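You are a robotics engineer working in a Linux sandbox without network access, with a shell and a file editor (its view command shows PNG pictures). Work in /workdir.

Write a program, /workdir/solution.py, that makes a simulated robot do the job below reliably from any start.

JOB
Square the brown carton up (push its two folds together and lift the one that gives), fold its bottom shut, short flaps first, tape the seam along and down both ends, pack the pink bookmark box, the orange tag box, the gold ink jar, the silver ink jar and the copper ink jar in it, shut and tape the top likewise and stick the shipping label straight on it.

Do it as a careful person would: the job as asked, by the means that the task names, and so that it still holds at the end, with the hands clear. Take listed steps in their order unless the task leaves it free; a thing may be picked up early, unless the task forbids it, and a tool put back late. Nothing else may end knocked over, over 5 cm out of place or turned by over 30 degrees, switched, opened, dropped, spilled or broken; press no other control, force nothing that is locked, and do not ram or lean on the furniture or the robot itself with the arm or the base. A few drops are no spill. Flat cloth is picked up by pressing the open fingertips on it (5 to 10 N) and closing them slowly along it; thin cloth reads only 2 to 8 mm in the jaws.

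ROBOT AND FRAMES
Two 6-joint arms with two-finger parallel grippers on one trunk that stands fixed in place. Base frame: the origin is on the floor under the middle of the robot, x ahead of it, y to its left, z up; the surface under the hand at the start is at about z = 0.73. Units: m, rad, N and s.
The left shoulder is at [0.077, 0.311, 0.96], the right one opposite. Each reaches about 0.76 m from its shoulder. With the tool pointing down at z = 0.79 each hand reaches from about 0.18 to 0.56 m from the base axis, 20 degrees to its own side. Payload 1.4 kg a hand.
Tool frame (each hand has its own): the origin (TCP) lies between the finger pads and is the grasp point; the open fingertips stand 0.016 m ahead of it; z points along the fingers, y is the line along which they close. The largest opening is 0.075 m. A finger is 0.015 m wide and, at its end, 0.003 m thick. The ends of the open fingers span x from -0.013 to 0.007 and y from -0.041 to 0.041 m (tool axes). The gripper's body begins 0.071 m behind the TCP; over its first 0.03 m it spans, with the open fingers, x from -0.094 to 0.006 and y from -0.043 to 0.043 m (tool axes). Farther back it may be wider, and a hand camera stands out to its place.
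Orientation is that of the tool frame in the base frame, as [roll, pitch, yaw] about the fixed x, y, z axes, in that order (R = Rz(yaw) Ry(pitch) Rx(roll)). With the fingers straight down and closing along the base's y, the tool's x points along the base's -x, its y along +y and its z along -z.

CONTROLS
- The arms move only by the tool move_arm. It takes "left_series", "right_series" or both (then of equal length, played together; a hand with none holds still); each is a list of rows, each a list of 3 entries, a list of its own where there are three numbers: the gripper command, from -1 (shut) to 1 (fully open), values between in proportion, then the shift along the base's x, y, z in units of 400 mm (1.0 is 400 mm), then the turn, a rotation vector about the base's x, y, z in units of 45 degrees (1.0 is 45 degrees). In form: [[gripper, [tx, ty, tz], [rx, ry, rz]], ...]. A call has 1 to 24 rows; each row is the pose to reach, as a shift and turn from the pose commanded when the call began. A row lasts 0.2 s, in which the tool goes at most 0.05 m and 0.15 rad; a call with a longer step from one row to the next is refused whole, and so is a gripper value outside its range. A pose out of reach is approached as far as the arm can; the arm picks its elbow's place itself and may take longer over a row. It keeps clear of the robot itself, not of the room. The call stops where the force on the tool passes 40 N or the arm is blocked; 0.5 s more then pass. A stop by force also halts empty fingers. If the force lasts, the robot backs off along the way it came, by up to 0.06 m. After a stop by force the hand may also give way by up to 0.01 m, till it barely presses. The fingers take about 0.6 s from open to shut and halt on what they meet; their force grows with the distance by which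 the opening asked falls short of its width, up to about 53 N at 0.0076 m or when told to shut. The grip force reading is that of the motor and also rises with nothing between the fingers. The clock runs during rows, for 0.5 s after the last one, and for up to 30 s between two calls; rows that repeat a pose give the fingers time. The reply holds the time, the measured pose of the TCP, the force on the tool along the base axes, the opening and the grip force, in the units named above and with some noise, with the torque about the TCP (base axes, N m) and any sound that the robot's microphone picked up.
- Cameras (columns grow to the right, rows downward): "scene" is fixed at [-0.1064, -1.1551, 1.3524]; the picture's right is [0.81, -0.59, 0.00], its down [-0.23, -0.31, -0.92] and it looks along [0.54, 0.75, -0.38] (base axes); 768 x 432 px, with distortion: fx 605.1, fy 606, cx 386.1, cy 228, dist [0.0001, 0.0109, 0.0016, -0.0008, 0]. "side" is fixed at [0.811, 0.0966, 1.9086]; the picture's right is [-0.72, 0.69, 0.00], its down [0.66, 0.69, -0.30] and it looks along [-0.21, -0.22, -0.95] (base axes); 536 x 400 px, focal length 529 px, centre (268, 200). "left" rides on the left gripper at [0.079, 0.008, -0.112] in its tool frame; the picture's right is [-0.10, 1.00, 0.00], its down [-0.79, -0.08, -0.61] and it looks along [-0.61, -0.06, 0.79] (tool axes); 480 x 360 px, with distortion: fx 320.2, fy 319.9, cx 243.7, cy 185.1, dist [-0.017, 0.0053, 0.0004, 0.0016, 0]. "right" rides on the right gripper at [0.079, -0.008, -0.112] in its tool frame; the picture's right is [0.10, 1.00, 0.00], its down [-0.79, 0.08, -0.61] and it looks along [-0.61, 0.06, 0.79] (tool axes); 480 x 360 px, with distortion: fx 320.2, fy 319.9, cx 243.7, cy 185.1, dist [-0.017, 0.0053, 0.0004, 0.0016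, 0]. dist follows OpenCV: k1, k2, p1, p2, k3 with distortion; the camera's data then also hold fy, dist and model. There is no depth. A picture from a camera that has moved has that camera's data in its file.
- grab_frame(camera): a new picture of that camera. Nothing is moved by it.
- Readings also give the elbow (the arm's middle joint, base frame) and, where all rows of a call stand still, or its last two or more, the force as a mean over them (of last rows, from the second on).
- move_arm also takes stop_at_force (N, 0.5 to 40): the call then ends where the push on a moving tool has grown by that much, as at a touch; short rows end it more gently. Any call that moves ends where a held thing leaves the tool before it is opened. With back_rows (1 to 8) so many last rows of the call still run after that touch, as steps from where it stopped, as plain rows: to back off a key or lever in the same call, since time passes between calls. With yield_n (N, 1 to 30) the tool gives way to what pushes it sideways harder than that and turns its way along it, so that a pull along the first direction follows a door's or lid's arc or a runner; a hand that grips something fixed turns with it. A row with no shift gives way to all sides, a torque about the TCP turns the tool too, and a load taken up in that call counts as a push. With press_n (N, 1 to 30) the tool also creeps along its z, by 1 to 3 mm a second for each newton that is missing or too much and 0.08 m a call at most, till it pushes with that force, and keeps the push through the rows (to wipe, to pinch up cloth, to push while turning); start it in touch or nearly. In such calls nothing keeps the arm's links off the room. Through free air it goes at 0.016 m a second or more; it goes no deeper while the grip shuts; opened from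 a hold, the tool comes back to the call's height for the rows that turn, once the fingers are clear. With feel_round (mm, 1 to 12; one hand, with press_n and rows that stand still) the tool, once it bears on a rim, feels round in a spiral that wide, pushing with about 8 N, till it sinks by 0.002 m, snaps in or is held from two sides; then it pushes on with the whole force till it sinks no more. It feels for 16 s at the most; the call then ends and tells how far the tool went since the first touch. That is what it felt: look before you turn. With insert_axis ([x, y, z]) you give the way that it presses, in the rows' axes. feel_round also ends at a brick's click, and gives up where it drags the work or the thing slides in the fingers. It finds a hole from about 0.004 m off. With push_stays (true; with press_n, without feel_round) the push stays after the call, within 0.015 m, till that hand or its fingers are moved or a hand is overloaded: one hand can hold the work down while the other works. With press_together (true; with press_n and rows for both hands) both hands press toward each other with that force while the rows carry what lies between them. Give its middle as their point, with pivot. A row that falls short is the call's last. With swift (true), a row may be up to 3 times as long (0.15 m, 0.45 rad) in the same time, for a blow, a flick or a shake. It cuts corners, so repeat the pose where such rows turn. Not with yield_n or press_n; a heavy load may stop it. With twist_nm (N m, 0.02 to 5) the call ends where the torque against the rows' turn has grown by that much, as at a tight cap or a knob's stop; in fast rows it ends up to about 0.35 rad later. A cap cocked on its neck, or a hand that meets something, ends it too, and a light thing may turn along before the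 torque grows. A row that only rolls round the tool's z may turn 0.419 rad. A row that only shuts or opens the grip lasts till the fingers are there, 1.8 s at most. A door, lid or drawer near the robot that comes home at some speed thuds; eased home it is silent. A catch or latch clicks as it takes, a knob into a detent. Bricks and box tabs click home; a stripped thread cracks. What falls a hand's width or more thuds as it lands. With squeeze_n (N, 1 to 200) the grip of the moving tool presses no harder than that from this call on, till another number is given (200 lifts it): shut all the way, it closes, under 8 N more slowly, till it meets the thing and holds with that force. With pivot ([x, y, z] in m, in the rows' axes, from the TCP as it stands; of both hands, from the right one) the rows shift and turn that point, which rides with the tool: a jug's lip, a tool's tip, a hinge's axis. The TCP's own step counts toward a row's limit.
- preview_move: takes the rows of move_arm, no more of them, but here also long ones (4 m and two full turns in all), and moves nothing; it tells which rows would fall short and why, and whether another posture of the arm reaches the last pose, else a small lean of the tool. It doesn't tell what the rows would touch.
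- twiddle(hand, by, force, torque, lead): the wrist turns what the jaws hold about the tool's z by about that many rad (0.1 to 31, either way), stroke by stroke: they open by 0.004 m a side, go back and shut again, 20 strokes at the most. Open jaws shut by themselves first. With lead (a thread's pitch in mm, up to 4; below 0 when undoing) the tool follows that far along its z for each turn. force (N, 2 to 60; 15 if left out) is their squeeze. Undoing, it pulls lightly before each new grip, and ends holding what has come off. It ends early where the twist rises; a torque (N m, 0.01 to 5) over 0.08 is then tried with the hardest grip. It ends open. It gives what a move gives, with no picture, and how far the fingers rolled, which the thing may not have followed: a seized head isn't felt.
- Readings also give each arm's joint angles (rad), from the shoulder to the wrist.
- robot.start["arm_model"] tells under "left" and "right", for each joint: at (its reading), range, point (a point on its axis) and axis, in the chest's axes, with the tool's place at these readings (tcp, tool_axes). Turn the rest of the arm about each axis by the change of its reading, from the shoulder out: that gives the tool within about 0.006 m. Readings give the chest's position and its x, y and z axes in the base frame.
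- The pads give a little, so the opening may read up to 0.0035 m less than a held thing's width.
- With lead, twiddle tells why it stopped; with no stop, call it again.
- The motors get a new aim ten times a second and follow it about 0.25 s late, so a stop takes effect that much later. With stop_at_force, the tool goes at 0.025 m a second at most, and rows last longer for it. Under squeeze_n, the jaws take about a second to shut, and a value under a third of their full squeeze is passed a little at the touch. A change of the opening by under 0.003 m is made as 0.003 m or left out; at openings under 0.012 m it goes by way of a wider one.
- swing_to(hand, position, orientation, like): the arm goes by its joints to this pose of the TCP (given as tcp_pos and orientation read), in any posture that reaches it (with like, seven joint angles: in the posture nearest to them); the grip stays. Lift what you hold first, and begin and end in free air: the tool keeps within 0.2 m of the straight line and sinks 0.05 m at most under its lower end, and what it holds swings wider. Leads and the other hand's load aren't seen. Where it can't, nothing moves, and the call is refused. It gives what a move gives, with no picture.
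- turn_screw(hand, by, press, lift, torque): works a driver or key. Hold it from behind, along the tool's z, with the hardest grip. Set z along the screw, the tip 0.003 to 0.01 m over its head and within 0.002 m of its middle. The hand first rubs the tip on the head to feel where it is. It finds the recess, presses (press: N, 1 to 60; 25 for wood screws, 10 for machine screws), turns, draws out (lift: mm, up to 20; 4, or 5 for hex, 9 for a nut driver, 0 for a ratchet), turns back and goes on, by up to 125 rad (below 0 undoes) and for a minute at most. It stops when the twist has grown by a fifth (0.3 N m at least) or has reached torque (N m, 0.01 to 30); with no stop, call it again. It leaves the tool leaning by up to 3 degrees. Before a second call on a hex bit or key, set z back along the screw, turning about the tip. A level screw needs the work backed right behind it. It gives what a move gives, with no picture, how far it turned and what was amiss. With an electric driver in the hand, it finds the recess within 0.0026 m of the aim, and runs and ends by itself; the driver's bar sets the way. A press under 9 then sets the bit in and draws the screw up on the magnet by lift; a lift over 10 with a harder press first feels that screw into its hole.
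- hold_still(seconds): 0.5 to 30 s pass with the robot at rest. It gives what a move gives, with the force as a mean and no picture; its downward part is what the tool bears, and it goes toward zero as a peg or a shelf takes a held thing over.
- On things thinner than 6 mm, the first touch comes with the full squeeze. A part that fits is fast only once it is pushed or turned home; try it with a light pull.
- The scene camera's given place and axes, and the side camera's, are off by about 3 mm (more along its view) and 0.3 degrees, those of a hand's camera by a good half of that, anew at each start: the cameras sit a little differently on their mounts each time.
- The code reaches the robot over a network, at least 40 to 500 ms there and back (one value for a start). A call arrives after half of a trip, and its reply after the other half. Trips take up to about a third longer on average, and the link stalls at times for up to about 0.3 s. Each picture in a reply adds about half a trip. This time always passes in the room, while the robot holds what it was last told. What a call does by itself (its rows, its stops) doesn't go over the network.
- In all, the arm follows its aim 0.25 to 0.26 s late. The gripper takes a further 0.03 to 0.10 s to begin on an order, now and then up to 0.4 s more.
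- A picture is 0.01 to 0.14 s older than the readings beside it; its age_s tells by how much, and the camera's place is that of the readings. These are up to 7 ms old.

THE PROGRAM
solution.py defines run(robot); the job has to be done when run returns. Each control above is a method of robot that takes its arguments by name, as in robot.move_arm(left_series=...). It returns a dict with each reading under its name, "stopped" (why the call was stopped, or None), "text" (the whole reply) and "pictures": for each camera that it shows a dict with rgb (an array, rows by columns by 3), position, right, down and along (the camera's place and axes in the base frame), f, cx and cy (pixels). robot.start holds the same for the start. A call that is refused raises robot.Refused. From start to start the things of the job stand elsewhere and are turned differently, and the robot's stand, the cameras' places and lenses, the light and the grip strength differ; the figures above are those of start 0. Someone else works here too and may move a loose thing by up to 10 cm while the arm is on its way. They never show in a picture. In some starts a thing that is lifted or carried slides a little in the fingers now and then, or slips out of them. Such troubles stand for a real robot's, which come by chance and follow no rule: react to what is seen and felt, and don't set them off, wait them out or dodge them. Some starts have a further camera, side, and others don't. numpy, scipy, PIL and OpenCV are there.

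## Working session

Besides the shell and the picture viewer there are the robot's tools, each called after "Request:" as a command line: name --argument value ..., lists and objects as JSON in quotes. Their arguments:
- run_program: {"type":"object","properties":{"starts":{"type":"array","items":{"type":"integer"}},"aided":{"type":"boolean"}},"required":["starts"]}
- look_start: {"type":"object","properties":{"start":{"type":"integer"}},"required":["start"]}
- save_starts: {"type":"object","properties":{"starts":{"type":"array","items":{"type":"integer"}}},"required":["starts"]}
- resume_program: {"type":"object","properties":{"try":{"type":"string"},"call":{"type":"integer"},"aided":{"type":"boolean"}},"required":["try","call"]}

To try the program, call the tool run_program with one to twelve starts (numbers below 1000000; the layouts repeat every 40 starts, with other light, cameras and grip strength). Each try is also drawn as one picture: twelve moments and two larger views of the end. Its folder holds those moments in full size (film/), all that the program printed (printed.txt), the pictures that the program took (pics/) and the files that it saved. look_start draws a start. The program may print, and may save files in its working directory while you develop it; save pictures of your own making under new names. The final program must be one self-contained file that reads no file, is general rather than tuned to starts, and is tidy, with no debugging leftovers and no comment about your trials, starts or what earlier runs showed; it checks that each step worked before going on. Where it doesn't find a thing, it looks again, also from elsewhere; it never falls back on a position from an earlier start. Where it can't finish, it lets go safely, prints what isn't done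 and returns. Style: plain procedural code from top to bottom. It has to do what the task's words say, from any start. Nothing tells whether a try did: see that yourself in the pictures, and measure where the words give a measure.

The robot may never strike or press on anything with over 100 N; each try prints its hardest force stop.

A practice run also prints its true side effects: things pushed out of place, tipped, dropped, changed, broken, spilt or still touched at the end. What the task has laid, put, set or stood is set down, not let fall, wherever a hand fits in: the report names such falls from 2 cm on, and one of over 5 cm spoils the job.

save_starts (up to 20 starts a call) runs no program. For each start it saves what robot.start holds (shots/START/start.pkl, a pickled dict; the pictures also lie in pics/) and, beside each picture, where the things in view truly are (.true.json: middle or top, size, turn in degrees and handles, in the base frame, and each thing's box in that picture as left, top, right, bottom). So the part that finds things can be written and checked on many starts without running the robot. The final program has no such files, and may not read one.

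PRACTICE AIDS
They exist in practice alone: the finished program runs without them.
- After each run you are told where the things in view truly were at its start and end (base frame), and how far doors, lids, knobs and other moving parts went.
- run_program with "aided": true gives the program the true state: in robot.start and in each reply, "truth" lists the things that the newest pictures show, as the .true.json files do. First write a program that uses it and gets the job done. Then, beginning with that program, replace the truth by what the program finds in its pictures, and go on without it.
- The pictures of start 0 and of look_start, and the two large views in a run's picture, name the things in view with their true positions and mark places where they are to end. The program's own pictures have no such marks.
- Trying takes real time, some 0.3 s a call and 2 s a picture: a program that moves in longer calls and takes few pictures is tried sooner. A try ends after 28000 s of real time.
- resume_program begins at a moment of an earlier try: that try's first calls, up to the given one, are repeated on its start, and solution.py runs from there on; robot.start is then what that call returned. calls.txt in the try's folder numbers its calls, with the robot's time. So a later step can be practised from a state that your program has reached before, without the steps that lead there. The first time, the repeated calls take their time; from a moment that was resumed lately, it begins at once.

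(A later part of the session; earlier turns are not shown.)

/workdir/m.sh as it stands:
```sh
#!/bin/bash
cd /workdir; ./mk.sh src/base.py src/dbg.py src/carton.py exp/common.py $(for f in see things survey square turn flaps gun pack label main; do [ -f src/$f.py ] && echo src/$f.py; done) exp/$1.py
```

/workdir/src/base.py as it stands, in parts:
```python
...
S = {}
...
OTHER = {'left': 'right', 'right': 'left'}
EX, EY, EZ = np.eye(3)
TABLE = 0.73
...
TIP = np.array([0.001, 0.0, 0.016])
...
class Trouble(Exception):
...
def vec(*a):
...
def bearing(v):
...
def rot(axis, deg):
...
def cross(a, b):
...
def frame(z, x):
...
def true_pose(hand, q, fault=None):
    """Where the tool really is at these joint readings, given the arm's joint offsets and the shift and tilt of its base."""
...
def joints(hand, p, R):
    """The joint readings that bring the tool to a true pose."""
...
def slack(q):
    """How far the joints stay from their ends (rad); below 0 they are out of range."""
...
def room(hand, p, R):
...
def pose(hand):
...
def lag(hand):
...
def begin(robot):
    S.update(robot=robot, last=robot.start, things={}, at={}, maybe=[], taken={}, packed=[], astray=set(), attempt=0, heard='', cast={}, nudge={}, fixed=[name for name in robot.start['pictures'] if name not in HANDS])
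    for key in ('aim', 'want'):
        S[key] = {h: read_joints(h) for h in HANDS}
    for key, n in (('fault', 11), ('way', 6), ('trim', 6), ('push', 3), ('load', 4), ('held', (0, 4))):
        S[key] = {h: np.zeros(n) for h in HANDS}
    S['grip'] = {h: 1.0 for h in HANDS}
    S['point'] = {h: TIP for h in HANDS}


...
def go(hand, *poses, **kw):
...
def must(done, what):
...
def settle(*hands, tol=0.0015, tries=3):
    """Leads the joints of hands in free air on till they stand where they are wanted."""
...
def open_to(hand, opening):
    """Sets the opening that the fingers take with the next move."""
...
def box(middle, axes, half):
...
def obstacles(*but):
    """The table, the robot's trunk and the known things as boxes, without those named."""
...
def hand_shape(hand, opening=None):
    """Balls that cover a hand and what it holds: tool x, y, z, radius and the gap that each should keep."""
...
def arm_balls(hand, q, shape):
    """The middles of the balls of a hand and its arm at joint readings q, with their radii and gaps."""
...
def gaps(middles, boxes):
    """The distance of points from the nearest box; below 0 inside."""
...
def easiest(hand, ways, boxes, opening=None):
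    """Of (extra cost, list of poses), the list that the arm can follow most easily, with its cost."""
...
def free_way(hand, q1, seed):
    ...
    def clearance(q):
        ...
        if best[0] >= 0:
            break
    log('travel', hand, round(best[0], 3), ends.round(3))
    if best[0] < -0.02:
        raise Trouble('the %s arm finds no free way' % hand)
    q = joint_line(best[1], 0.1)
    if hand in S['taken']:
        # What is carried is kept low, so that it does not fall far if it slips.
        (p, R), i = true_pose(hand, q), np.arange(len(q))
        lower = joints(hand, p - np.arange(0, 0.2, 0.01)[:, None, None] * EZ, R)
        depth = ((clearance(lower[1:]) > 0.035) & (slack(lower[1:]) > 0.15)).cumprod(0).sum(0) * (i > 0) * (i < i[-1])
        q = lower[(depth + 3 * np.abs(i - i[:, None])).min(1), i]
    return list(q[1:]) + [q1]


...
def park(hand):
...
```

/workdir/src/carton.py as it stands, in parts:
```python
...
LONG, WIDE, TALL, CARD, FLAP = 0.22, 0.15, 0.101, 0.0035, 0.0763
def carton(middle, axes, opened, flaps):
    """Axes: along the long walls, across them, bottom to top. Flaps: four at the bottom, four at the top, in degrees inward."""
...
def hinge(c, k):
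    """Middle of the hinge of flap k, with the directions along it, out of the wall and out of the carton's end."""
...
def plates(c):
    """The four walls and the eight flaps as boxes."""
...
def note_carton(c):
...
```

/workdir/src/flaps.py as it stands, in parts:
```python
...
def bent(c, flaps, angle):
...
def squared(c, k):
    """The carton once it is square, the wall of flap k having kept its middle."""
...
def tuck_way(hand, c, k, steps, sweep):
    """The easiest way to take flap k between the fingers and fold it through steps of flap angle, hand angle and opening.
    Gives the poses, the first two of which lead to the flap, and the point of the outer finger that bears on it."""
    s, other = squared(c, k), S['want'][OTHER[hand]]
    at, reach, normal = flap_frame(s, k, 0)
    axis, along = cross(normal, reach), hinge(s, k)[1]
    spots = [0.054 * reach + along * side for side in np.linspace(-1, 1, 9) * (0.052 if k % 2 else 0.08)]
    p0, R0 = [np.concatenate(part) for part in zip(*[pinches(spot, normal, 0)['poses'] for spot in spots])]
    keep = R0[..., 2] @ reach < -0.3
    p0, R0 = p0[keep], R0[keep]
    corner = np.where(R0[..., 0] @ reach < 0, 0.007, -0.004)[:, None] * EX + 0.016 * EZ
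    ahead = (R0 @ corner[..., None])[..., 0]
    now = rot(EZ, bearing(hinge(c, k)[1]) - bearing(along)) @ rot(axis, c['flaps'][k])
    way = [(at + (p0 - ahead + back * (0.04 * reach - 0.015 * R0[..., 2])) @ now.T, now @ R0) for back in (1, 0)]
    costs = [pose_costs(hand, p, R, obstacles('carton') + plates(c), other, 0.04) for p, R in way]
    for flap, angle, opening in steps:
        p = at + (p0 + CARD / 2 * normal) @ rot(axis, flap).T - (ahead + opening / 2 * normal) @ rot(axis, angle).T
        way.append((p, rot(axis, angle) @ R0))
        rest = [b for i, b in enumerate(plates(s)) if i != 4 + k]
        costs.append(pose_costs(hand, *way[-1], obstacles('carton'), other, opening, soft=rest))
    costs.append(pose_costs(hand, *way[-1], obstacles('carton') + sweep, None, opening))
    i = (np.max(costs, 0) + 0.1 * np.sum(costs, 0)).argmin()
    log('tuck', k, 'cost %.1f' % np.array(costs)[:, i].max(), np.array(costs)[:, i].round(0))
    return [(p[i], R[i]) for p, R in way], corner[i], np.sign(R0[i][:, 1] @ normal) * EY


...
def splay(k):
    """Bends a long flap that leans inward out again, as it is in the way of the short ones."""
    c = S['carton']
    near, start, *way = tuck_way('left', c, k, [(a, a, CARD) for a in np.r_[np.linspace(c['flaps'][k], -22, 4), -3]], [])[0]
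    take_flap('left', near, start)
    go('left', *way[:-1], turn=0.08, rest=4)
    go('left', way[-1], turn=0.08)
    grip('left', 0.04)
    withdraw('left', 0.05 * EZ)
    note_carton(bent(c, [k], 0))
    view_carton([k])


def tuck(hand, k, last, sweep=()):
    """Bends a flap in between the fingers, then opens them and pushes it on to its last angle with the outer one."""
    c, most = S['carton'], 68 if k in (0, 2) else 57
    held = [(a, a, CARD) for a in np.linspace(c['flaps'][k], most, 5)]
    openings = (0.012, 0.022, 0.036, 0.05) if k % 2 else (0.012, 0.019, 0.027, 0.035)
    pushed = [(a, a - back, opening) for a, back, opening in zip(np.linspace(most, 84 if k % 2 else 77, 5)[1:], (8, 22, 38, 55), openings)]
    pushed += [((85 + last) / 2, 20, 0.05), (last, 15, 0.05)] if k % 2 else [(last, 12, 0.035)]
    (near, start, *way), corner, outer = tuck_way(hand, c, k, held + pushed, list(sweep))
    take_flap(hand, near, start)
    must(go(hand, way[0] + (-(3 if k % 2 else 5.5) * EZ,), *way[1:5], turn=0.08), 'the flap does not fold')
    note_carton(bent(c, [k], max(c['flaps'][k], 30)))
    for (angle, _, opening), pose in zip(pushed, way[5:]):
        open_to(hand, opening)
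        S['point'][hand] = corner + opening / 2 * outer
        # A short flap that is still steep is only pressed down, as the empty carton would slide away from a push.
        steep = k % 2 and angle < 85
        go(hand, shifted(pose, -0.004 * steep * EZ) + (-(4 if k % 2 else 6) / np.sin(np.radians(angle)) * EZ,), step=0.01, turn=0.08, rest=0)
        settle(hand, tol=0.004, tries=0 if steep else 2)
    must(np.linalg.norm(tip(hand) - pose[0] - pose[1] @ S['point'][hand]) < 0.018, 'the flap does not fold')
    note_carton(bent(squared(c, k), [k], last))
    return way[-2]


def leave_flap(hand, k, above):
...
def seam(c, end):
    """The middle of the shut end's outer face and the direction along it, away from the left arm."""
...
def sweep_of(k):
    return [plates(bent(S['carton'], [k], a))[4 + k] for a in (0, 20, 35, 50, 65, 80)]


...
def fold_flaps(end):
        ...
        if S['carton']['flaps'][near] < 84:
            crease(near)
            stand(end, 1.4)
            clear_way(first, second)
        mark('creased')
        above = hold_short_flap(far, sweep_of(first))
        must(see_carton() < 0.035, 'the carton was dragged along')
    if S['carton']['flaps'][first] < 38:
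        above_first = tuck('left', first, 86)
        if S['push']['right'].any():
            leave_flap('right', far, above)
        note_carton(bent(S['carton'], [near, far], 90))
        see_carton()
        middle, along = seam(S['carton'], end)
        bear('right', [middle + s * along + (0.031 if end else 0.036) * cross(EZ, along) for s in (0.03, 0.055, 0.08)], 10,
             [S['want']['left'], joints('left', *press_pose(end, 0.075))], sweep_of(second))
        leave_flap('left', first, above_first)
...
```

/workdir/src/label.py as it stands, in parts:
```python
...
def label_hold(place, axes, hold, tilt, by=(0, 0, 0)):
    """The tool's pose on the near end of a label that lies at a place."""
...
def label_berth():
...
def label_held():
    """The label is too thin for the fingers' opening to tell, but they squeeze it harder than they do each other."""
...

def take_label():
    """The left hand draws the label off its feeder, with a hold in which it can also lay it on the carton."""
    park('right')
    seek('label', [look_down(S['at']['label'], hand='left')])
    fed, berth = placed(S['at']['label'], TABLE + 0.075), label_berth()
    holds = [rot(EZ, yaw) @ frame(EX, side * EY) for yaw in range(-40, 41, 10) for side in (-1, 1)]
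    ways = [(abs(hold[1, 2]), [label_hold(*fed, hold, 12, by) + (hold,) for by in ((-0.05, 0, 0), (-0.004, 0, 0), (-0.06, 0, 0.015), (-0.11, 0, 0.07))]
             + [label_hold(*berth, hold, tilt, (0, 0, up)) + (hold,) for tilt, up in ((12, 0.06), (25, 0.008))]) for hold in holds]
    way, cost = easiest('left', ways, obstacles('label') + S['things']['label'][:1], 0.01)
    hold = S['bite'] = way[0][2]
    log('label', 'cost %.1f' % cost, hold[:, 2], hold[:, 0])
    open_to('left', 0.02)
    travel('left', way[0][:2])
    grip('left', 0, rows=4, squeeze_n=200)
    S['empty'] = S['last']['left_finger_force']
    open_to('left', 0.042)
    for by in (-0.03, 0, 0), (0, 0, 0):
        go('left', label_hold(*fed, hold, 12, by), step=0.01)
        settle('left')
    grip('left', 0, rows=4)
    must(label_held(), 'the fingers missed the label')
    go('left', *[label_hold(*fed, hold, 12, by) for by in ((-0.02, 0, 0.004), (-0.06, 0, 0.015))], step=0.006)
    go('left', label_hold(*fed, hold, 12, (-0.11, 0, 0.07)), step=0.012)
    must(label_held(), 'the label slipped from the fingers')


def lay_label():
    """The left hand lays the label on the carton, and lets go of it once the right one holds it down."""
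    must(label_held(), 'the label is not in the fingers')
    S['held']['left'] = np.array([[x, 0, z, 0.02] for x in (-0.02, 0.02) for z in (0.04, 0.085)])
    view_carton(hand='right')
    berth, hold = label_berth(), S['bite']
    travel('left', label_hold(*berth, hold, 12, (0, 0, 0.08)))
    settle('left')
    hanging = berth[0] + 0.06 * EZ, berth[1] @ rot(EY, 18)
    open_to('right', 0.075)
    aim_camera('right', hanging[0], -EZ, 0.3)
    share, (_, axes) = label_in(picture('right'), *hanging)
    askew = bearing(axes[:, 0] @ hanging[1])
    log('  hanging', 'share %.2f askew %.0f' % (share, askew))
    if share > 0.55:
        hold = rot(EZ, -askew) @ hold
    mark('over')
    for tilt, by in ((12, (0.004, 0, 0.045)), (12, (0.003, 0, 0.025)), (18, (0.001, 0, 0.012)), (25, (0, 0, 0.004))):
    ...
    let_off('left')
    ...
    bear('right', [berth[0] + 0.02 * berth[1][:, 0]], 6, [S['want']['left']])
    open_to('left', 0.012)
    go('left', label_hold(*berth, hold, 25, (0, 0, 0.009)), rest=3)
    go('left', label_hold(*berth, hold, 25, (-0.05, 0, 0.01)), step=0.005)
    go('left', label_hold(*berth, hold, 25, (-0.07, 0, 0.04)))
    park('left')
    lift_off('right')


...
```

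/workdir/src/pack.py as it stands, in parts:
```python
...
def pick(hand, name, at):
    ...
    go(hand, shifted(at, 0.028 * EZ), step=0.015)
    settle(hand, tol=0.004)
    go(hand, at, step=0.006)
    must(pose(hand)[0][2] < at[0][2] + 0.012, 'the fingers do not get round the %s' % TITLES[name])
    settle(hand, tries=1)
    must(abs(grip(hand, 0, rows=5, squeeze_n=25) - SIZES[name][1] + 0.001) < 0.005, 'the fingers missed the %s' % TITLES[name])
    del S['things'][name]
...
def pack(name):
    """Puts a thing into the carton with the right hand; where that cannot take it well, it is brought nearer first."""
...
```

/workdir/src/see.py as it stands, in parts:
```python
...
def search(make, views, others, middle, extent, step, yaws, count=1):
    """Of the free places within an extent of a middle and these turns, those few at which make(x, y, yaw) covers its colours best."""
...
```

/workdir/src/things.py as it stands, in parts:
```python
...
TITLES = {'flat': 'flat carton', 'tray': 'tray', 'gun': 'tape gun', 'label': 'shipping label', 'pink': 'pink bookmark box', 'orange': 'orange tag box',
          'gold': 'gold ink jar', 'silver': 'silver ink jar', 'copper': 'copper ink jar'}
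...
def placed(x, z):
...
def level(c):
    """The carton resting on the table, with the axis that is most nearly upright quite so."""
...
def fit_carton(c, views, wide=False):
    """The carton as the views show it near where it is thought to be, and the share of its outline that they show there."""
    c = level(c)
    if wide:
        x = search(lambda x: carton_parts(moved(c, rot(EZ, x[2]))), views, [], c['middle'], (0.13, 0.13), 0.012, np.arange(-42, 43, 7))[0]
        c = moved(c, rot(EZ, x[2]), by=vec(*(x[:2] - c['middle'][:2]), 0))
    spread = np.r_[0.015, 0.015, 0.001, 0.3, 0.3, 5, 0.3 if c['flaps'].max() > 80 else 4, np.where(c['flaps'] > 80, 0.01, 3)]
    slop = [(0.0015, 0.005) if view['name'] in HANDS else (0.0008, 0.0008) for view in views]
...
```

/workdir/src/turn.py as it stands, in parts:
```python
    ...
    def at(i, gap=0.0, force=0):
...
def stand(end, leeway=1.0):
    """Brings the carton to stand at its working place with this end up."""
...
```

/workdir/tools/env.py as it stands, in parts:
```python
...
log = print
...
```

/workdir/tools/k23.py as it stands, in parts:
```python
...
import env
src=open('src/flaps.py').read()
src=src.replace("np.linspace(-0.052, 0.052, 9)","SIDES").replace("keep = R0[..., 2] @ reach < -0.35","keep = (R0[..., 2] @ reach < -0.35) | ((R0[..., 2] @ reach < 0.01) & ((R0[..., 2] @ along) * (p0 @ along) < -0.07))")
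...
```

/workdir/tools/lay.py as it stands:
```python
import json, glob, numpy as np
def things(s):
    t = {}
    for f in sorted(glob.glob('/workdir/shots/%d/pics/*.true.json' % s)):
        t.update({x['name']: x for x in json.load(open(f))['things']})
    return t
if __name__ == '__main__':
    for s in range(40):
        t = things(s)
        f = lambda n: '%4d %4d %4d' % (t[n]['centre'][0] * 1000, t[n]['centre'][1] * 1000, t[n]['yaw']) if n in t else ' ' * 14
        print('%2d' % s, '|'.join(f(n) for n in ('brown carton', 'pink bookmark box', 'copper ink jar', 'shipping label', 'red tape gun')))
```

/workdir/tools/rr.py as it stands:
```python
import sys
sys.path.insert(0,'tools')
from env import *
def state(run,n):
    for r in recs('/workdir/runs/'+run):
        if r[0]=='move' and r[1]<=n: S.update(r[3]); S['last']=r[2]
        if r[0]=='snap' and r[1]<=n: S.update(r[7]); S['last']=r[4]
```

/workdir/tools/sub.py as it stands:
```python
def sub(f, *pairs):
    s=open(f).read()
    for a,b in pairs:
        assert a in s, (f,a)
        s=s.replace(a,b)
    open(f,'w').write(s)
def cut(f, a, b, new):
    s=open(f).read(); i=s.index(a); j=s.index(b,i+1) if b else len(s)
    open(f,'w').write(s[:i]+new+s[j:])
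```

```bash
cd /workdir && grep -n "gold\|copper" src/see.py && python3 - <<'E'
exec(open('tools/sub.py').read())
sub('src/base.py',
("""        (p, R), i = true_pose(hand, q), np.arange(len(q))
        lower = joints(hand, p - np.arange(0, 0.2, 0.01)[:, None, None] * EZ, R)
        depth = ((clearance(lower[1:]) > 0.035) & (slack(lower[1:]) > 0.15)).cumprod(0).sum(0) * (i > 0) * (i < i[-1])
""","""        lower, i = q + np.arange(0, 0.6, 0.025)[:, None, None] * vec(0, 1, 0, -1, 0, 0), np.arange(len(q))
        depth = ((clearance(lower[1:]) > 0.035) & (slack(lower[1:]) >= np.minimum(slack(q), 0.15))).cumprod(0).sum(0) * (i > 0) * (i < i[-1])
"""))
sub('src/things.py',
("""    c = level(c)
    if wide:""","""    feet = [k for k in range(8) if hinge(c, k)[3][2] < -0.5 and c['flaps'][k] < 25]
    c = level(bent(c, feet, 0))
    if wide:"""),
("np.where(c['flaps'] > 80, 0.01, 3)]","np.where(c['flaps'] > 80, 0.01, np.where(np.isin(range(8), feet), 1, 3))]"))
sub('src/pack.py',
("""    settle(hand, tol=0.004)
    go(hand, at, step=0.006)
    must(pose(hand)[0][2] < at[0][2] + 0.012, 'the fingers do not get round the %s' % TITLES[name])
    settle(hand, tries=1)
""","""    settle(hand, tol=0.004, tries=1)
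    go(hand, at, step=0.006)
    settle(hand, tol=0.003, tries=2)
    must(pose(hand)[0][2] < at[0][2] + 0.011, 'the fingers do not get round the %s' % TITLES[name])
"""))
sub('src/flaps.py',
("keep = R0[..., 2] @ reach < -0.3","keep = R0[..., 2] @ reach < (-0.7 if k % 2 else -0.3)"),
("""    c = S['carton']
    near, start, *way = tuck_way('left'""","""    c = S['carton']
    park('right')
    near, start, *way = tuck_way('left'"""),
("""def tuck(hand, k, last, sweep=()):
    \"\"\"Bends a flap in between the fingers, then opens them and pushes it on to its last angle with the outer one.\"\"\"
""","""def tuck(hand, k, last, sweep=(), below=None):
    \"\"\"Bends a flap in between the fingers, then opens them and pushes it on to its last angle with the outer one.
    With the sweep of a next flap, the hand then makes itself narrow. Below is the flap that the other hand holds, with the pose by which it leaves.\"\"\"
"""),
("""if k % 2 else [(last, 12, 0.035)]
""","""if k % 2 else [(last, 12, 0.035)]
    pushed += [(last, 5, 0.038), (last, 2, 0.026), (last, 2, 0.016)] if len(sweep) else []
"""),
("""    note_carton(bent(c, [k], max(c['flaps'][k], 30)))
""","""    note_carton(bent(c, [k], max(c['flaps'][k], 30)))
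    if below and lag(hand) > 0.014:
        leave_flap(OTHER[hand], *below)
"""),
("""    return [plates(bent(S['carton'], [k], a))[4 + k] for a in (0, 20, 35, 50, 65, 80)]""",
"""    \"\"\"The room through which a long flap swings shut.\"\"\"
    return [box(middle, axes, half + vec(0, 0.003, 0.004)) for middle, axes, half in (plates(bent(S['carton'], [k], a))[4 + k] for a in range(5, 86, 8))]"""),
("above_first = tuck('left', first, 86)","above_first = tuck('left', first, 86, below=(far, above) if S['push']['right'].any() else None)"))
E
cat > /tmp/t2.py <<'E'
exec(open('tools/rr.py').read())
import re,glob
for d in sorted(glob.glob('runs/123_start*'))[:12]:
    run=d.split('/')[1]
    for n in [int(x) for x in re.findall(r'MARK creased (\d+)',open(d+'/log.txt').read())][:2]:
        state(run,n); c=S['carton']; end=int(c['flaps'][:4].min()>80)
        along = seam(c, end)[1]; across = cross(EZ, along)
        near, far = sorted((4 * end + 1, 4 * end + 3), key=lambda k: hinge(c, k)[0] @ along)
        second, first = sorted((4 * end, 4 * end + 2), key=lambda k: hinge(c, k)[0] @ across)
        if c['flaps'][far]>25: continue
        k=far; last=98; most=57
        held = [(a, a, CARD) for a in np.linspace(c['flaps'][k], most, 5)]
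        openings = (0.012, 0.022, 0.036, 0.05)
        pushed = [(a, a - back, opening) for a, back, opening in zip(np.linspace(most, 84, 5)[1:], (8, 22, 38, 55), openings)]
        pushed += [((85 + last) / 2, 20, 0.05), (last, 15, 0.05)]+[(last, 5, 0.038), (last, 2, 0.026), (last, 2, 0.016)]
        s=squared(c,k)
        dense=[plates(bent(s, [first], a))[4 + first] for a in range(0,86,2)]
        way,corner,outer=tuck_way('right',c,k,held+pushed,sweep_of(first))
        p,R=way[-1]; sh=hand_shape('right',0.016); P=p+sh[:,:3]@R.T
        A=np.stack([along,across,EZ],1)
        t=' | side %3.0f z %s x %s gap %2.0f sec %2.0f'%(1000*(p+R@TIP-s['middle'])@across,(R[:,2]@A).round(1),(R[:,0]@A).round(1),1000*(gaps(P,dense)-sh[:,3]).min(),1000*(gaps(P,[plates(s)[4+second]])-sh[:,3]).min())
        print(run[-3:],end,' '.join(t.split()))
E
python3 /tmp/t2.py | paste - - | sed -E 's/\. +/ /g; s/ +/ /g'
```

```text
251:            view['lids'].append((grid[i, j], share[i, j], 'silver' if a + b < 0.12 else 'gold' if b > 1.7 * a else 'copper'))
tuck 1 cost 2.2 [2 0 0 0 0 0 1 1 1 1 1 1 1 1 0 0 0.]	352 0 | side -21 z [ 0 0.4 -0.9] x [ 0 -0.9 -0.4] gap 11 sec 8
tuck 7 cost 0.7 [1 0 0 0 0 0 0 1 0 0 0 0 0 0 0 0 0.]	352 1 | side -20 z [ 0 0.3 -0.9] x [ 0 -0.9 -0.3] gap 7 sec 14
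tuck 1 cost 0.4 [0 0 0 0 0 0 0 0 0 0 0 0 0 0 0 0 0.]	353 0 | side -20 z [ 0 0.4 -0.9] x [ 0 -0.9 -0.4] gap 7 sec 12
tuck 1 cost 31.7 [ 0 0 0 0 0 4 10 32 12 9 9 8 8 8 6 6 10.]	354 0 | side -8 z [ 0 0.6 -0.8] x [ 0 -0.8 -0.6] gap 3 sec 0
tuck 7 cost 0.9 [1 0 0 0 0 0 0 1 0 0 0 0 0 0 0 0 0.]	354 1 | side -20 z [ 0 0.3 -0.9] x [ 0 -0.9 -0.3] gap 7 sec 15
tuck 1 cost 2.2 [1 0 0 0 0 1 2 2 2 2 2 2 2 1 1 1 0.]	355 0 | side -21 z [ 0 0.4 -0.9] x [ 0 -0.9 -0.4] gap 11 sec 6
tuck 7 cost 0.4 [0 0 0 0 0 0 0 0 0 0 0 0 0 0 0 0 0.]	355 1 | side -20 z [ 0 0.3 -0.9] x [ 0 -0.9 -0.3] gap 7 sec 12
tuck 1 cost 1.8 [1 0 0 0 0 1 2 2 2 2 2 2 2 1 1 1 0.]	356 0 | side -21 z [ 0 0.4 -0.9] x [ 0 -0.9 -0.4] gap 11 sec 6
tuck 1 cost 1.4 [1 0 0 0 0 0 0 1 0 0 0 0 0 0 0 0 0.]	357 0 | side -20 z [ 0 0.3 -0.9] x [ 0 -0.9 -0.3] gap 7 sec 14
tuck 7 cost 0.5 [0 0 0 0 0 0 0 0 0 0 0 0 0 0 0 0 1.]	357 1 | side -33 z [ 0 0.2 -1 ] x [ 0 -1 -0.2] gap 9 sec 18
tuck 1 cost 1.8 [2 0 0 0 0 0 0 1 0 0 0 0 0 0 0 0 0.]	358 0 | side -20 z [ 0 0.3 -0.9] x [ 0 -0.9 -0.3] gap 7 sec 14
tuck 7 cost 0.5 [0 0 0 0 0 0 0 0 0 0 0 0 0 0 0 0 0.]	358 1 | side -20 z [ 0 0.3 -0.9] x [ 0 -0.9 -0.3] gap 7 sec 12
tuck 1 cost 1.5 [1 0 0 0 0 1 1 2 1 1 1 1 1 1 1 1 0.]	359 0 | side -21 z [ 0 0.4 -0.9] x [ 0 -0.9 -0.4] gap 11 sec 7
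tuck 7 cost 0.6 [0 0 0 0 0 0 0 0 0 0 0 0 0 0 0 0 1.]	359 1 | side -33 z [ 0 0.2 -1 ] x [ 0 -1 -0.2] gap 8 sec 18
tuck 1 cost 0.6 [1 0 0 0 0 0 0 1 0 0 0 0 0 0 0 0 0.]	361 0 | side -20 z [ 0 0.3 -0.9] x [ 0 -0.9 -0.3] gap 7 sec 13
tuck 1 cost 1.8 [1 0 0 0 0 1 2 2 2 2 2 2 2 1 1 1 0.]	362 0 | side -21 z [ 0 0.4 -0.9] x [ 0 -0.9 -0.4] gap 11 sec 6
tuck 7 cost 0.5 [0 0 0 0 0 0 0 0 1 1 0 0 0 0 0 0 0.]	362 1 | side -20 z [ 0 0.3 -0.9] x [ 0 -0.9 -0.3] gap 7 sec 11
tuck 1 cost 14.2 [ 1 0 0 0 0 2 13 13 14 14 14 13 13 6 2 2 0.]	366 0 | side -21 z [ 0 0.4 -0.9] x [ 0 -0.9 -0.4] gap 11 sec 2
tuck 1 cost 5.2 [2 0 0 0 0 1 5 5 5 5 5 5 5 2 1 1 0.]	366 0 | side -21 z [ 0 0.4 -0.9] x [ 0 -0.9 -0.4] gap 11 sec 4
tuck 1 cost 2.9 [2 0 0 0 0 1 3 3 3 3 3 3 3 2 1 1 0.]	373 0 | side -21 z [ 0 0.4 -0.9] x [ 0 -0.9 -0.4] gap 11 sec 5
tuck 7 cost 0.6 [0 0 0 0 0 0 0 1 0 0 0 0 0 0 0 0 0.]	373 1 | side -20 z [ 0 0.3 -0.9] x [ 0 -0.9 -0.3] gap 7 sec 13
```

```bash
cd /workdir && sed -n 225,264p src/see.py && python3 - <<'E'
exec(open('tools/sub.py').read())
sub('src/flaps.py',("[(last, 5, 0.038), (last, 2, 0.026), (last, 2, 0.016)]","[(last, 4, 0.038), (last, -1, 0.026), (last, -1, 0.016)]"),
("half + vec(0, 0.003, 0.004)","half + vec(0, 0.008, 0.004)"))
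sub('src/see.py',("'gold' if b > 1.7 * a else 'copper'","'gold' if b > 1.9 * a and np.hypot(a, b) > 0.42 else 'copper'"))
sub('src/label.py',
("""def take_label():
    \"\"\"The left hand draws the label off its feeder, with a hold in which it can also lay it on the carton.\"\"\"
    park('right')
""","""def label_leaving(berth, hold, twist):
    \"\"\"The poses by which the fingers come off the laid label, twisting as they go.\"\"\"
    return [label_hold(*berth, rot(EZ, share * twist) @ hold, 25, by) for share, by in ((0.6, (-0.05, 0, 0.01)), (1, (-0.07, 0, 0.04)))]


def take_label():
    \"\"\"The left hand draws the label off its feeder, with a hold in which it can also lay it on the carton.\"\"\"
    stand(1, 2.2)
    park('right')
"""),
("""range(-40, 41, 10) for side in (-1, 1)]
""","""range(-50, 51, 10) for side in (-1, 1)]
"""),
("""             + [label_hold(*berth, hold, tilt, (0, 0, up)) + (hold,) for tilt, up in ((12, 0.06), (25, 0.008))]) for hold in holds]
    way, cost = easiest('left', ways, obstacles('label') + S['things']['label'][:1], 0.01)
""","""             + [label_hold(*berth, hold, tilt, by) + (hold,) for tilt, by in ((12, (0, 0, 0.06)), (25, (0, 0, 0.008)), (25, (-0.03, 0, 0.01)))]) for hold in holds]
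    wider = [box(middle, axes, half + vec(0, -0.012, 0.012)) for middle, axes, half in plates(S['carton'])[:4]]
    way, cost = easiest('left', ways, obstacles('label') + S['things']['label'][:1] + wider, 0.01)
"""),
("""    must(label_held(), 'the label is not in the fingers')
""","""    if S['laid']:
        return
    must(label_held(), 'the label is not in the fingers')
"""),
("""    open_to('left', 0.012)
    go('left', label_hold(*berth, hold, 25, (0, 0, 0.009)), rest=3)
    go('left', label_hold(*berth, hold, 25, (-0.05, 0, 0.01)), step=0.005)
    go('left', label_hold(*berth, hold, 25, (-0.07, 0, 0.04)))
""","""    S['laid'] = True
    open_to('left', 0.012)
    go('left', label_hold(*berth, hold, 25, (0, 0, 0.009)), rest=3)
    off, away = max((label_leaving(berth, hold, twist) for twist in (0, 8, -8, 16, -16, 28, -28)), key=lambda way: min(0.1, *[room('left', *at) for at in way]))
    go('left', off, step=0.005)
    go('left', away)
"""))
sub('src/base.py',("attempt=0, heard=''","attempt=0, laid=False, heard=''"))
E
python3 /tmp/t2.py | paste - - | sed -E 's/\. +/ /g; s/ +/ /g' | cut -c1-16,50- | head -12
cat > /tmp/t5.py <<'E'
exec(open('tools/rr.py').read())
import re,glob
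for d in sorted(glob.glob('runs/123_start*')+glob.glob('runs/119_start*')):
    run=d.split('/')[1]; L=open(d+'/log.txt').read(); m=re.search(r'MARK taking the label (\d+)',L)
    if not m: continue
    state(run,int(m.group(1))); old=S['bite']
    fed, berth = placed(S['at']['label'], TABLE + 0.075), label_berth()
    holds = [rot(EZ, yaw) @ frame(EX, side * EY) for yaw in range(-50, 51, 10) for side in (-1, 1)]
    ways = [(abs(hold[1, 2]), [label_hold(*fed, hold, 12, by) + (hold,) for by in ((-0.05, 0, 0), (-0.004, 0, 0), (-0.06, 0, 0.015), (-0.11, 0, 0.07))]
             + [label_hold(*berth, hold, tilt, by) + (hold,) for tilt, by in ((12, (0, 0, 0.06)), (25, (0, 0, 0.008)), (25, (-0.03, 0, 0.01)))]) for hold in holds]
    wider = [box(middle, axes, half + vec(0, -0.012, 0.012)) for middle, axes, half in plates(S['carton'])[:4]]
    way, cost = easiest('left', ways, obstacles('label') + S['things']['label'][:1] + wider, 0.01)
    g=min((gaps(m,plates(S['carton']))-r).min() for m,r,_ in [arm_balls('left',joints('left',*w[:2]),hand_shape('left',0.04)) for w in way[:3]])
    print(run,S['at']['label'].round(2),'old %.0f %d new %.0f %d cost %.1f gap %.0f room %.2f'%(bearing(old[:,2]),np.sign(old[1,0]),bearing(way[0][2][:,2]),np.sign(way[0][2][1,0]),cost,1000*g,min(room('left',*w[:2]) for w in way)))
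E
python3 /tmp/t5.py
```

```text
                found += list(((sure > 0.25) & (np.abs(miss) < 2 * pixel + 0.001))[~line['backed']])
        rows, step = np.vstack(rows), np.zeros(len(prior))
        J, (miss, sure, size) = rows[:, :-3], rows[:, -3:].T
        for tolerance in (1, 0.5, 0.3, 0.25):
            weight = sure / size ** 2 / (1 + ((miss - J @ step) / np.maximum(tolerance * reach, size)) ** 2) ** 2
            information = J.T * weight @ J + np.eye(len(prior))
            step = np.linalg.solve(information, J.T @ (weight * miss) - change / prior)
        change += step * prior
    return x + change[:n], np.sum(found) / (len(found) + 8), change, information / np.outer(prior, prior)


def lids(view):
    """The places where a view shows a circle like a jar's lid, each with the share of it that shows and with the metal that it seems to be."""
    if 'lids' not in view:
        grid = np.stack(np.broadcast_arrays(*np.ix_(np.arange(0.16, 0.84, 0.0015), np.arange(-0.8, 0.45, 0.0015)), TABLE + 0.0425), -1)
        uv, view['lids'] = pixels(view, grid)[0], []
        look, hues = sample(view['look'], uv), cv2.blur(sample(view['hues'], uv), (13, 13)) - colour_cast(view)[:2]
        # Squared as complex numbers, the slopes of an edge are the same whichever of its sides is the brighter.
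        slope = np.square(np.gradient(look, axis=0) + 1j * np.gradient(look, axis=1)).sum(-1)
        slope *= cv2.erode(sample(view['free'], uv), np.ones((3, 3))) / (np.abs(slope) + (0.02 * look[..., 0] + 0.7) ** 2)
        at = 0.0015 * (np.arange(-15, 16)[:, None] + 1j * np.arange(-15, 16))
        ring = np.exp(-((np.abs(at) - 0.0187) / 0.0015) ** 2)
        ring = ring / ring.sum() * np.exp(2j * np.angle(at))
        share = cv2.filter2D(slope.real, -1, ring.real) + cv2.filter2D(slope.imag, -1, ring.imag)
        for i, j in np.argwhere((share > 0.4) & (share == cv2.dilate(share, np.ones((21, 21))))):
            a, b = hues[i, j]
            view['lids'].append((grid[i, j], share[i, j], 'silver' if a + b < 0.12 else 'gold' if b > 1.7 * a else 'copper'))
    return view['lids']


def ranged(view, at):
    """The place of a lid that is seen from close by and at a slant, where its size tells its distance better than its height does."""
    sight = at - view['pose'][0]
    if np.linalg.norm(sight) > 0.22:
        return at
    rays, radii = np.array([heading(a) for a in range(0, 360, 6)]), np.arange(0.0155, 0.0222, 0.0001)
    slope = np.linalg.norm(np.gradient(sample(view['look'], pixels(view, at + radii[:, None, None] * rays)[0]), axis=0), axis=-1)
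    rim, weight = radii[cv2.GaussianBlur(slope, (1, 9), 0).argmax(0)], 1 - 0.8 * (rays @ heading(bearing(sight))) ** 2
    x, y, radius = least_squares(lambda x: weight * (rays[:, :2] @ x[:2] + x[2] - rim), vec(0, 0, 0.0183), loss='cauchy', f_scale=0.0003).x
    return at + vec(x, y, 0) + sight * np.clip(0.0183 / radius - 1, -0.1, 0.1) * (1 - unit(sight)[2] ** 2)
tuck 1 cost 2.2 1.]	352 0 | side -21 z [ 0 0.4 -0.9] x [ 0 -0.9 -0.4] gap 11 sec 8
tuck 7 cost 1.3 0.]	352 1 | side -33 z [ 0 0.3 -1 ] x [ 0 -1 -0.3] gap 14 sec 11
tuck 1 cost 1.4 0.]	353 0 | side -33 z [ 0 0.3 -1 ] x [ 0 -1 -0.3] gap 15 sec 9
tuck 1 cost 38.4 38 29 19 18 0.]	354 0 | side -21 z [ 0 0.5 -0.9] x [ 0 -0.9 -0.5] gap 14 sec -2
tuck 7 cost 1.8 0.]	354 1 | side -33 z [ 0 0.3 -1 ] x [ 0 -1 -0.3] gap 14 sec 12
tuck 1 cost 2.2 1.]	355 0 | side -21 z [ 0 0.4 -0.9] x [ 0 -0.9 -0.4] gap 11 sec 6
tuck 7 cost 1.3 0.]	355 1 | side -33 z [ 0 0.3 -1 ] x [ 0 -1 -0.3] gap 14 sec 9
tuck 1 cost 1.8 1.]	356 0 | side -21 z [ 0 0.4 -0.9] x [ 0 -0.9 -0.4] gap 11 sec 6
tuck 1 cost 2.3 1.]	357 0 | side -21 z [ 0 0.4 -0.9] x [ 0 -0.9 -0.4] gap 11 sec 5
tuck 7 cost 1.5 2.]	357 1 | side -46 z [ 0 0.1 -1 ] x [ 0 -1 -0.1] gap 12 sec 12
tuck 1 cost 2.7 1.]	358 0 | side -21 z [ 0 0.4 -0.9] x [ 0 -0.9 -0.4] gap 11 sec 5
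tuck 7 cost 1.2 0.]	358 1 | side -33 z [ 0 0.3 -1 ] x [ 0 -1 -0.3] gap 14 sec 10
119_start323 [ 0.57  0.05 -5.57] old 10 1 new 10 1 cost 1.5 gap 22 room 0.43
119_start335 [ 0.6   0.04 -0.56] old 0 1 new -10 1 cost 1.2 gap 36 room 0.24
119_start336 [0.74 0.09 2.5 ] old 0 1 new 0 1 cost 0.1 gap 68 room 0.57
119_start339 [ 0.67  0.09 -0.08] old 0 1 new 0 1 cost 0.2 gap 67 room 0.34
119_start342 [ 0.62  0.08 -0.01] old 0 1 new 0 1 cost 0.3 gap 53 room 0.32
119_start344 [ 0.75  0.03 20.76] old -10 -1 new -10 -1 cost 0.9 gap 37 room 0.23
119_start345 [0.67 0.08 5.53] old 0 1 new 0 1 cost 0.1 gap 38 room 0.46
119_start347 [ 0.68  0.04 -0.35] old 0 1 new 0 1 cost 0.1 gap 32 room 0.55
123_start352 [ 0.6  -0.03 -2.25] old -20 1 new -30 1 cost 1.3 gap 31 room 0.23
123_start354 [ 0.58 -0.07  7.23] old -40 1 new -40 1 cost 6.3 gap 18 room 0.18
123_start355 [ 0.67  0.03 18.18] old -30 1 new -30 1 cost 1.5 gap 21 room 0.45
123_start357 [0.68 0.04 0.41] old 0 1 new 0 1 cost 0.2 gap 40 room 0.48
123_start358 [ 0.73  0.04 -0.04] old 0 1 new 0 1 cost 0.1 gap 25 room 0.50
123_start359 [0.68 0.04 0.04] old 0 -1 new 0 -1 cost 0.2 gap 45 room 0.35
123_start361 [ 0.69  0.03 13.99] old -20 1 new -20 1 cost 0.5 gap 25 room 0.52
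123_start362 [ 0.69  0.09 -4.36] old 0 1 new 0 1 cost 0.1 gap 90 room 0.45
123_start366 [ 0.6  -0.02  7.32] old -40 1 new -50 1 cost 14.9 gap 27 room 0.09
123_start373 [  0.63  -0.01 -15.41] old 0 1 new 0 1 cost 1.0 gap 28 room 0.23
```

```bash
cd /workdir && python3 - <<'E'
exec(open('tools/sub.py').read())
sub('src/label.py',("    stand(1, 2.2)\n",""))
E
./m.sh full && (OMP_NUM_THREADS=1 LIM=12 timeout 200 python3 tools/dry.py 6 | tail -8 & OMP_NUM_THREADS=1 LIM=12 timeout 200 python3 tools/dry.py 34 | tail -8; wait)
```

```text
34 551c 1109s 19s paor:17 la:19 |   
 6 570c 1180s 20s paor:13 |   
```

Request:
run_program --starts '[393,406,394,400,404,405,407,408,409,410,411,412]' --aided true

```text
start 393: the program ran to its end; ended at 2312 s after 1259 calls; force stops 0; side effects: none; picture: runs/124_start393/film.png
truly, at the start (base frame, m): brown carton middle [0.377, -0.044, 0.732], turned -100.0 degrees; pink bookmark box middle [0.33, 0.194, 0.746], turned -90.0 degrees; brown carton inside top [0.333, -0.037, 0.808], turned -100.0 degrees; orange tag box middle [0.415, 0.194, 0.75], turned -90.0 degrees; gold ink jar middle [0.493, 0.258, 0.754], turned -90.0 degrees; silver ink jar middle [0.493, 0.194, 0.754], turned -90.0 degrees; copper ink jar middle [0.493, 0.13, 0.754], turned -90.0 degrees; shipping label middle [0.655, 0.155, 0.805], turned -115.0 degrees; order tray middle [0.41, 0.194, 0.735], turned -90.0 degrees; brown carton front bottom flap middle [0.29, -0.029, 0.732], turned to 0.0 degrees (shut 90.0, open 0.0); brown carton left bottom flap middle [0.3, 0.005, 0.738], turned to 0.0 degrees (shut 90.0, open 0.0); brown carton back bottom flap middle [0.263, -0.176, 0.741], turned to 0.0 degrees (shut 90.0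, open 0.0); brown carton left wall middle [0.383, -0.01, 0.738], turned to 2.0 degrees (shut 90.0, open 0.0); brown carton back wall middle [0.351, -0.192, 0.741], turned to 178.0 degrees (shut 90.0, open 0.0); brown carton left top flap middle [0.467, -0.025, 0.738], turned to 0.0 degrees (shut 90.0, open 0.0); brown carton front top flap middle [0.465, -0.06, 0.732], turned to 0.0 degrees (shut 90.0, open 0.0)
truly, at the end (base frame, m): brown carton middle [0.501, -0.154, 0.782], turned -50.0 degrees; pink bookmark box middle [0.482, -0.19, 0.749], turned -50.0 degrees; brown carton inside top [0.442, -0.203, 0.738], turned -50.0 degrees; orange tag box middle [0.443, -0.247, 0.753], turned -53.0 degrees; gold ink jar middle [0.511, -0.239, 0.781], turned 154.0 degrees; silver ink jar middle [0.48, -0.204, 0.781], turned 57.0 degrees; copper ink jar middle [0.467, -0.266, 0.789], turned 137.0 degrees; shipping label middle [0.464, -0.189, 0.835], turned -140.0 degrees; brown carton back top flap middle [0.417, -0.233, 0.833], turned to 90.0 degrees (shut 90.0, open 0.0); brown carton right top flap middle [0.49, -0.263, 0.829], turned to 89.7 degrees (shut 90.0, open 0.0); brown carton back wall middle [0.387, -0.258, 0.782], turned to 92.6 degrees (shut 90.0, open 0.0); red tape gun middle [0.471, -0.47, 0.759], turned -3.0 degrees; brown carton right wall middle [0.516, -0.292, 0.782], turned to 87.4 degrees (shut 90.0, open 0.0); order tray middle [0.41, 0.194, 0.735], turned -90.0 degrees; brown carton front top flap middle [0.472, -0.179, 0.833], turned to 90.1 degrees (shut 90.0, open 0.0); brown carton left top flap middle [0.398, -0.148, 0.828], turned to 92.1 degrees (shut 90.0, open 0.0)
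truly, parts that move: brown carton front bottom flap turns from 90 (shut) to 0 (open) degrees: 0 at the start, -2.4 to 90.3 on the way, 90 at the end; brown carton left bottom flap turns from 90 (shut) to 0 (open) degrees: 0 at the start, 0 to 97 on the way, 89.7 at the end; brown carton back bottom flap turns from 90 (shut) to 0 (open) degrees: 0 at the start, -5.1 to 90.3 on the way, 90 at the end; brown carton left wall turns from 90 (shut) to 0 (open) degrees: 2 at the start, 2 to 135 on the way, 87.4 at the end; brown carton back wall turns from 90 (shut) to 0 (open) degrees: 178 at the start, 45 to 178 on the way, 92.6 at the end; brown carton left top flap turns from 90 (shut) to 0 (open) degrees: 0 at the start, -1.8 to 172 on the way, 92.1 at the end; brown carton front top flap turns from 90 (shut) to 0 (open) degrees: 0 at the start, -0.6 to 90.3 on the way, 90.1 at the end; brown carton back top flap turns from 90 (shut) to 0 (open) degrees: 0 at the start, -0.5 to 90.3 on the way, 90 at the end
While shutting and taping the bottom: the right arm was stopped on its way.
While shutting and taping the top: the right arm was stopped on its way.
While shutting and taping the top: the right arm was stopped on its way.
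The carton is packed, taped and labelled.

start 406: the program ran to its end; ended at 1858 s after 1034 calls; force stops 0; side effects: none; picture: runs/124_start406/film.png
truly, at the start (base frame, m): brown carton middle [0.389, -0.191, 0.732], turned -59.0 degrees; pink bookmark box middle [0.33, 0.063, 0.746], turned -89.0 degrees; brown carton inside top [0.351, -0.214, 0.808], turned -59.0 degrees; orange tag box middle [0.414, 0.065, 0.75], turned -89.0 degrees; gold ink jar middle [0.491, 0.131, 0.754], turned -89.0 degrees; silver ink jar middle [0.492, 0.067, 0.754], turned -89.0 degrees; copper ink jar middle [0.494, 0.003, 0.754], turned -89.0 degrees; shipping label middle [0.602, -0.019, 0.805], turned -83.0 degrees; brown carton left bottom flap middle [0.298, -0.205, 0.738], turned to 0.0 degrees (shut 90.0, open 0.0); brown carton left wall middle [0.371, -0.161, 0.738], turned to 2.0 degrees (shut 90.0, open 0.0); brown carton front bottom flap middle [0.313, -0.237, 0.732], turned to 0.0 degrees (shut 90.0, open 0.0); brown carton left top flap middle [0.444, -0.118, 0.738], turned to 0.0 degrees (shut 90.0, open 0.0); brown carton front top flap middle [0.465, -0.146, 0.732], turned to 0.0 degrees (shut 90.0, open 0.0); brown carton back bottom flap middle [0.39, -0.366, 0.741], turned to 0.0 degrees (shut 90.0, open 0.0); brown carton back wall middle [0.466, -0.32, 0.741], turned to 178.0 degrees (shut 90.0, open 0.0); order tray middle [0.409, 0.065, 0.735], turned -89.0 degrees
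truly, at the end (base frame, m): brown carton middle [0.487, -0.141, 0.782], turned -47.0 degrees; shipping label middle [0.446, -0.169, 0.835], turned -138.0 degrees; brown carton back top flap middle [0.402, -0.22, 0.833], turned to 90.0 degrees (shut 90.0, open 0.0); brown carton right top flap middle [0.481, -0.247, 0.829], turned to 89.9 degrees (shut 90.0, open 0.0); brown carton back wall middle [0.374, -0.246, 0.782], turned to 89.9 degrees (shut 90.0, open 0.0); brown carton right wall middle [0.507, -0.276, 0.782], turned to 90.1 degrees (shut 90.0, open 0.0); red tape gun middle [0.479, -0.608, 0.759], turned -2.0 degrees; brown carton front top flap middle [0.459, -0.167, 0.833], turned to 90.3 degrees (shut 90.0, open 0.0); brown carton left top flap middle [0.381, -0.14, 0.828], turned to 91.8 degrees (shut 90.0, open 0.0); brown carton back bottom flap middle [0.402, -0.22, 0.732], turned to 90.0 degrees (shut 90.0, open 0.0); orange t-shirt middle [0.651, 0.303, 0.766], its own corners (two of the hem, then the upper outer ends) [[0.655, 0.224, 0.735], [0.647, 0.296, 0.735], [0.749, 0.352, 0.735], [0.574, 0.248, 0.735]], the middle of its top edge [0.674, 0.387, 0.739], 21% lying open; shirt basket middle [0.66, 0.3, 0.772], turned 0.0 degrees; brown carton left wall middle [0.355, -0.112, 0.782], turned to 90.1 degrees (shut 90.0, open 0.0); order tray middle [0.41, 0.065, 0.735], turned -89.0 degrees
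truly, parts that move: brown carton left bottom flap turns from 90 (shut) to 0 (open) degrees: 0 at the start, -1.7 to 114.9 on the way, 89.7 at the end; brown carton left wall turns from 90 (shut) to 0 (open) degrees: 2 at the start, 2 to 135 on the way, 90.1 at the end; brown carton front bottom flap turns from 90 (shut) to 0 (open) degrees: 0 at the start, -0.9 to 90.3 on the way, 90 at the end; brown carton left top flap turns from 90 (shut) to 0 (open) degrees: 0 at the start, -2.8 to 172 on the way, 91.8 at the end; brown carton front top flap turns from 90 (shut) to 0 (open) degrees: 0 at the start, -14.6 to 90.3 on the way, 90.3 at the end; brown carton back bottom flap turns from 90 (shut) to 0 (open) degrees: 0 at the start, -1.6 to 90.3 on the way, 90 at the end; brown carton back wall turns from 90 (shut) to 0 (open) degrees: 178 at the start, 45 to 178 on the way, 89.9 at the end; brown carton right bottom flap turns from 90 (shut) to 0 (open) degrees: -0 at the start, -5.2 to 172 on the way, 89.7 at the end
While shutting and taping the bottom: a flap is still up.
The carton is packed, taped and labelled.

start 394: the program ran to its end; ended at 1569 s after 873 calls; force stops 0; side effects: none; picture: runs/124_start394/film.png
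truly, at the start (base frame, m): pink bookmark box middle [0.285, 0.005, 0.746], turned -90.0 degrees; brown carton inside top [0.364, -0.295, 0.808], turned -52.0 degrees; orange tag box middle [0.37, 0.005, 0.75], turned -90.0 degrees; gold ink jar middle [0.448, 0.069, 0.754], turned -90.0 degrees; silver ink jar middle [0.448, 0.005, 0.754], turned -90.0 degrees; copper ink jar middle [0.448, -0.059, 0.754], turned -90.0 degrees; shipping label middle [0.58, -0.073, 0.805], turned -83.0 degrees; brown carton left bottom flap middle [0.311, -0.293, 0.738], turned to 0.0 degrees (shut 90.0, open 0.0); brown carton left wall middle [0.377, -0.24, 0.738], turned to 2.0 degrees (shut 90.0, open 0.0); brown carton front bottom flap middle [0.329, -0.323, 0.732], turned to 0.0 degrees (shut 90.0, open 0.0); brown carton left top flap middle [0.444, -0.187, 0.738], turned to 0.0 degrees (shut 90.0, open 0.0); brown carton front top flap middle [0.468, -0.212, 0.732], turned to 0.0 degrees (shut 90.0, open 0.0); orange t-shirt middle [0.601, 0.253, 0.766], its own corners (two of the hem, then the upper outer ends) [[0.605, 0.174, 0.735], [0.597, 0.246, 0.735], [0.699, 0.302, 0.735], [0.524, 0.198, 0.735]], the middle of its top edge [0.624, 0.337, 0.739], 21% lying open; shirt basket middle [0.61, 0.25, 0.772], turned 0.0 degrees; brown carton back bottom flap middle [0.423, -0.44, 0.741], turned to 0.0 degrees (shut 90.0, open 0.0); brown carton back wall middle [0.492, -0.385, 0.741], turned to 178.0 degrees (shut 90.0, open 0.0)
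truly, at the end (base frame, m): brown carton middle [0.503, -0.207, 0.782], turned -56.0 degrees; pink bookmark box middle [0.484, -0.244, 0.749], turned 124.0 degrees; brown carton inside top [0.44, -0.251, 0.738], turned -56.0 degrees; orange tag box middle [0.435, -0.288, 0.753], turned 120.0 degrees; silver ink jar middle [0.48, -0.255, 0.781], turned 170.0 degrees; copper ink jar middle [0.456, -0.318, 0.789], turned -153.0 degrees; shipping label middle [0.476, -0.237, 0.835], turned -145.0 degrees; brown carton back top flap middle [0.412, -0.278, 0.833], turned to 89.9 degrees (shut 90.0, open 0.0); brown carton right top flap middle [0.482, -0.315, 0.829], turned to 90.0 degrees (shut 90.0, open 0.0); brown carton back wall middle [0.38, -0.299, 0.782], turned to 92.6 degrees (shut 90.0, open 0.0); brown carton right wall middle [0.505, -0.346, 0.782], turned to 87.4 degrees (shut 90.0, open 0.0); brown carton front top flap middle [0.472, -0.229, 0.833], turned to 90.3 degrees (shut 90.0, open 0.0); brown carton left top flap middle [0.401, -0.192, 0.827], turned to 92.5 degrees (shut 90.0, open 0.0); brown carton back bottom flap middle [0.412, -0.278, 0.732], turned to 90.0 degrees (shut 90.0, open 0.0); brown carton right bottom flap middle [0.482, -0.315, 0.735], turned to 89.7 degrees (shut 90.0, open 0.0); orange t-shirt middle [0.601, 0.253, 0.766], its own corners (two of the hem, then the upper outer ends) [[0.605, 0.174, 0.735], [0.597, 0.246, 0.735], [0.699, 0.302, 0.735], [0.524, 0.198, 0.735]], the middle of its top edge [0.624, 0.337, 0.739], 21% lying open
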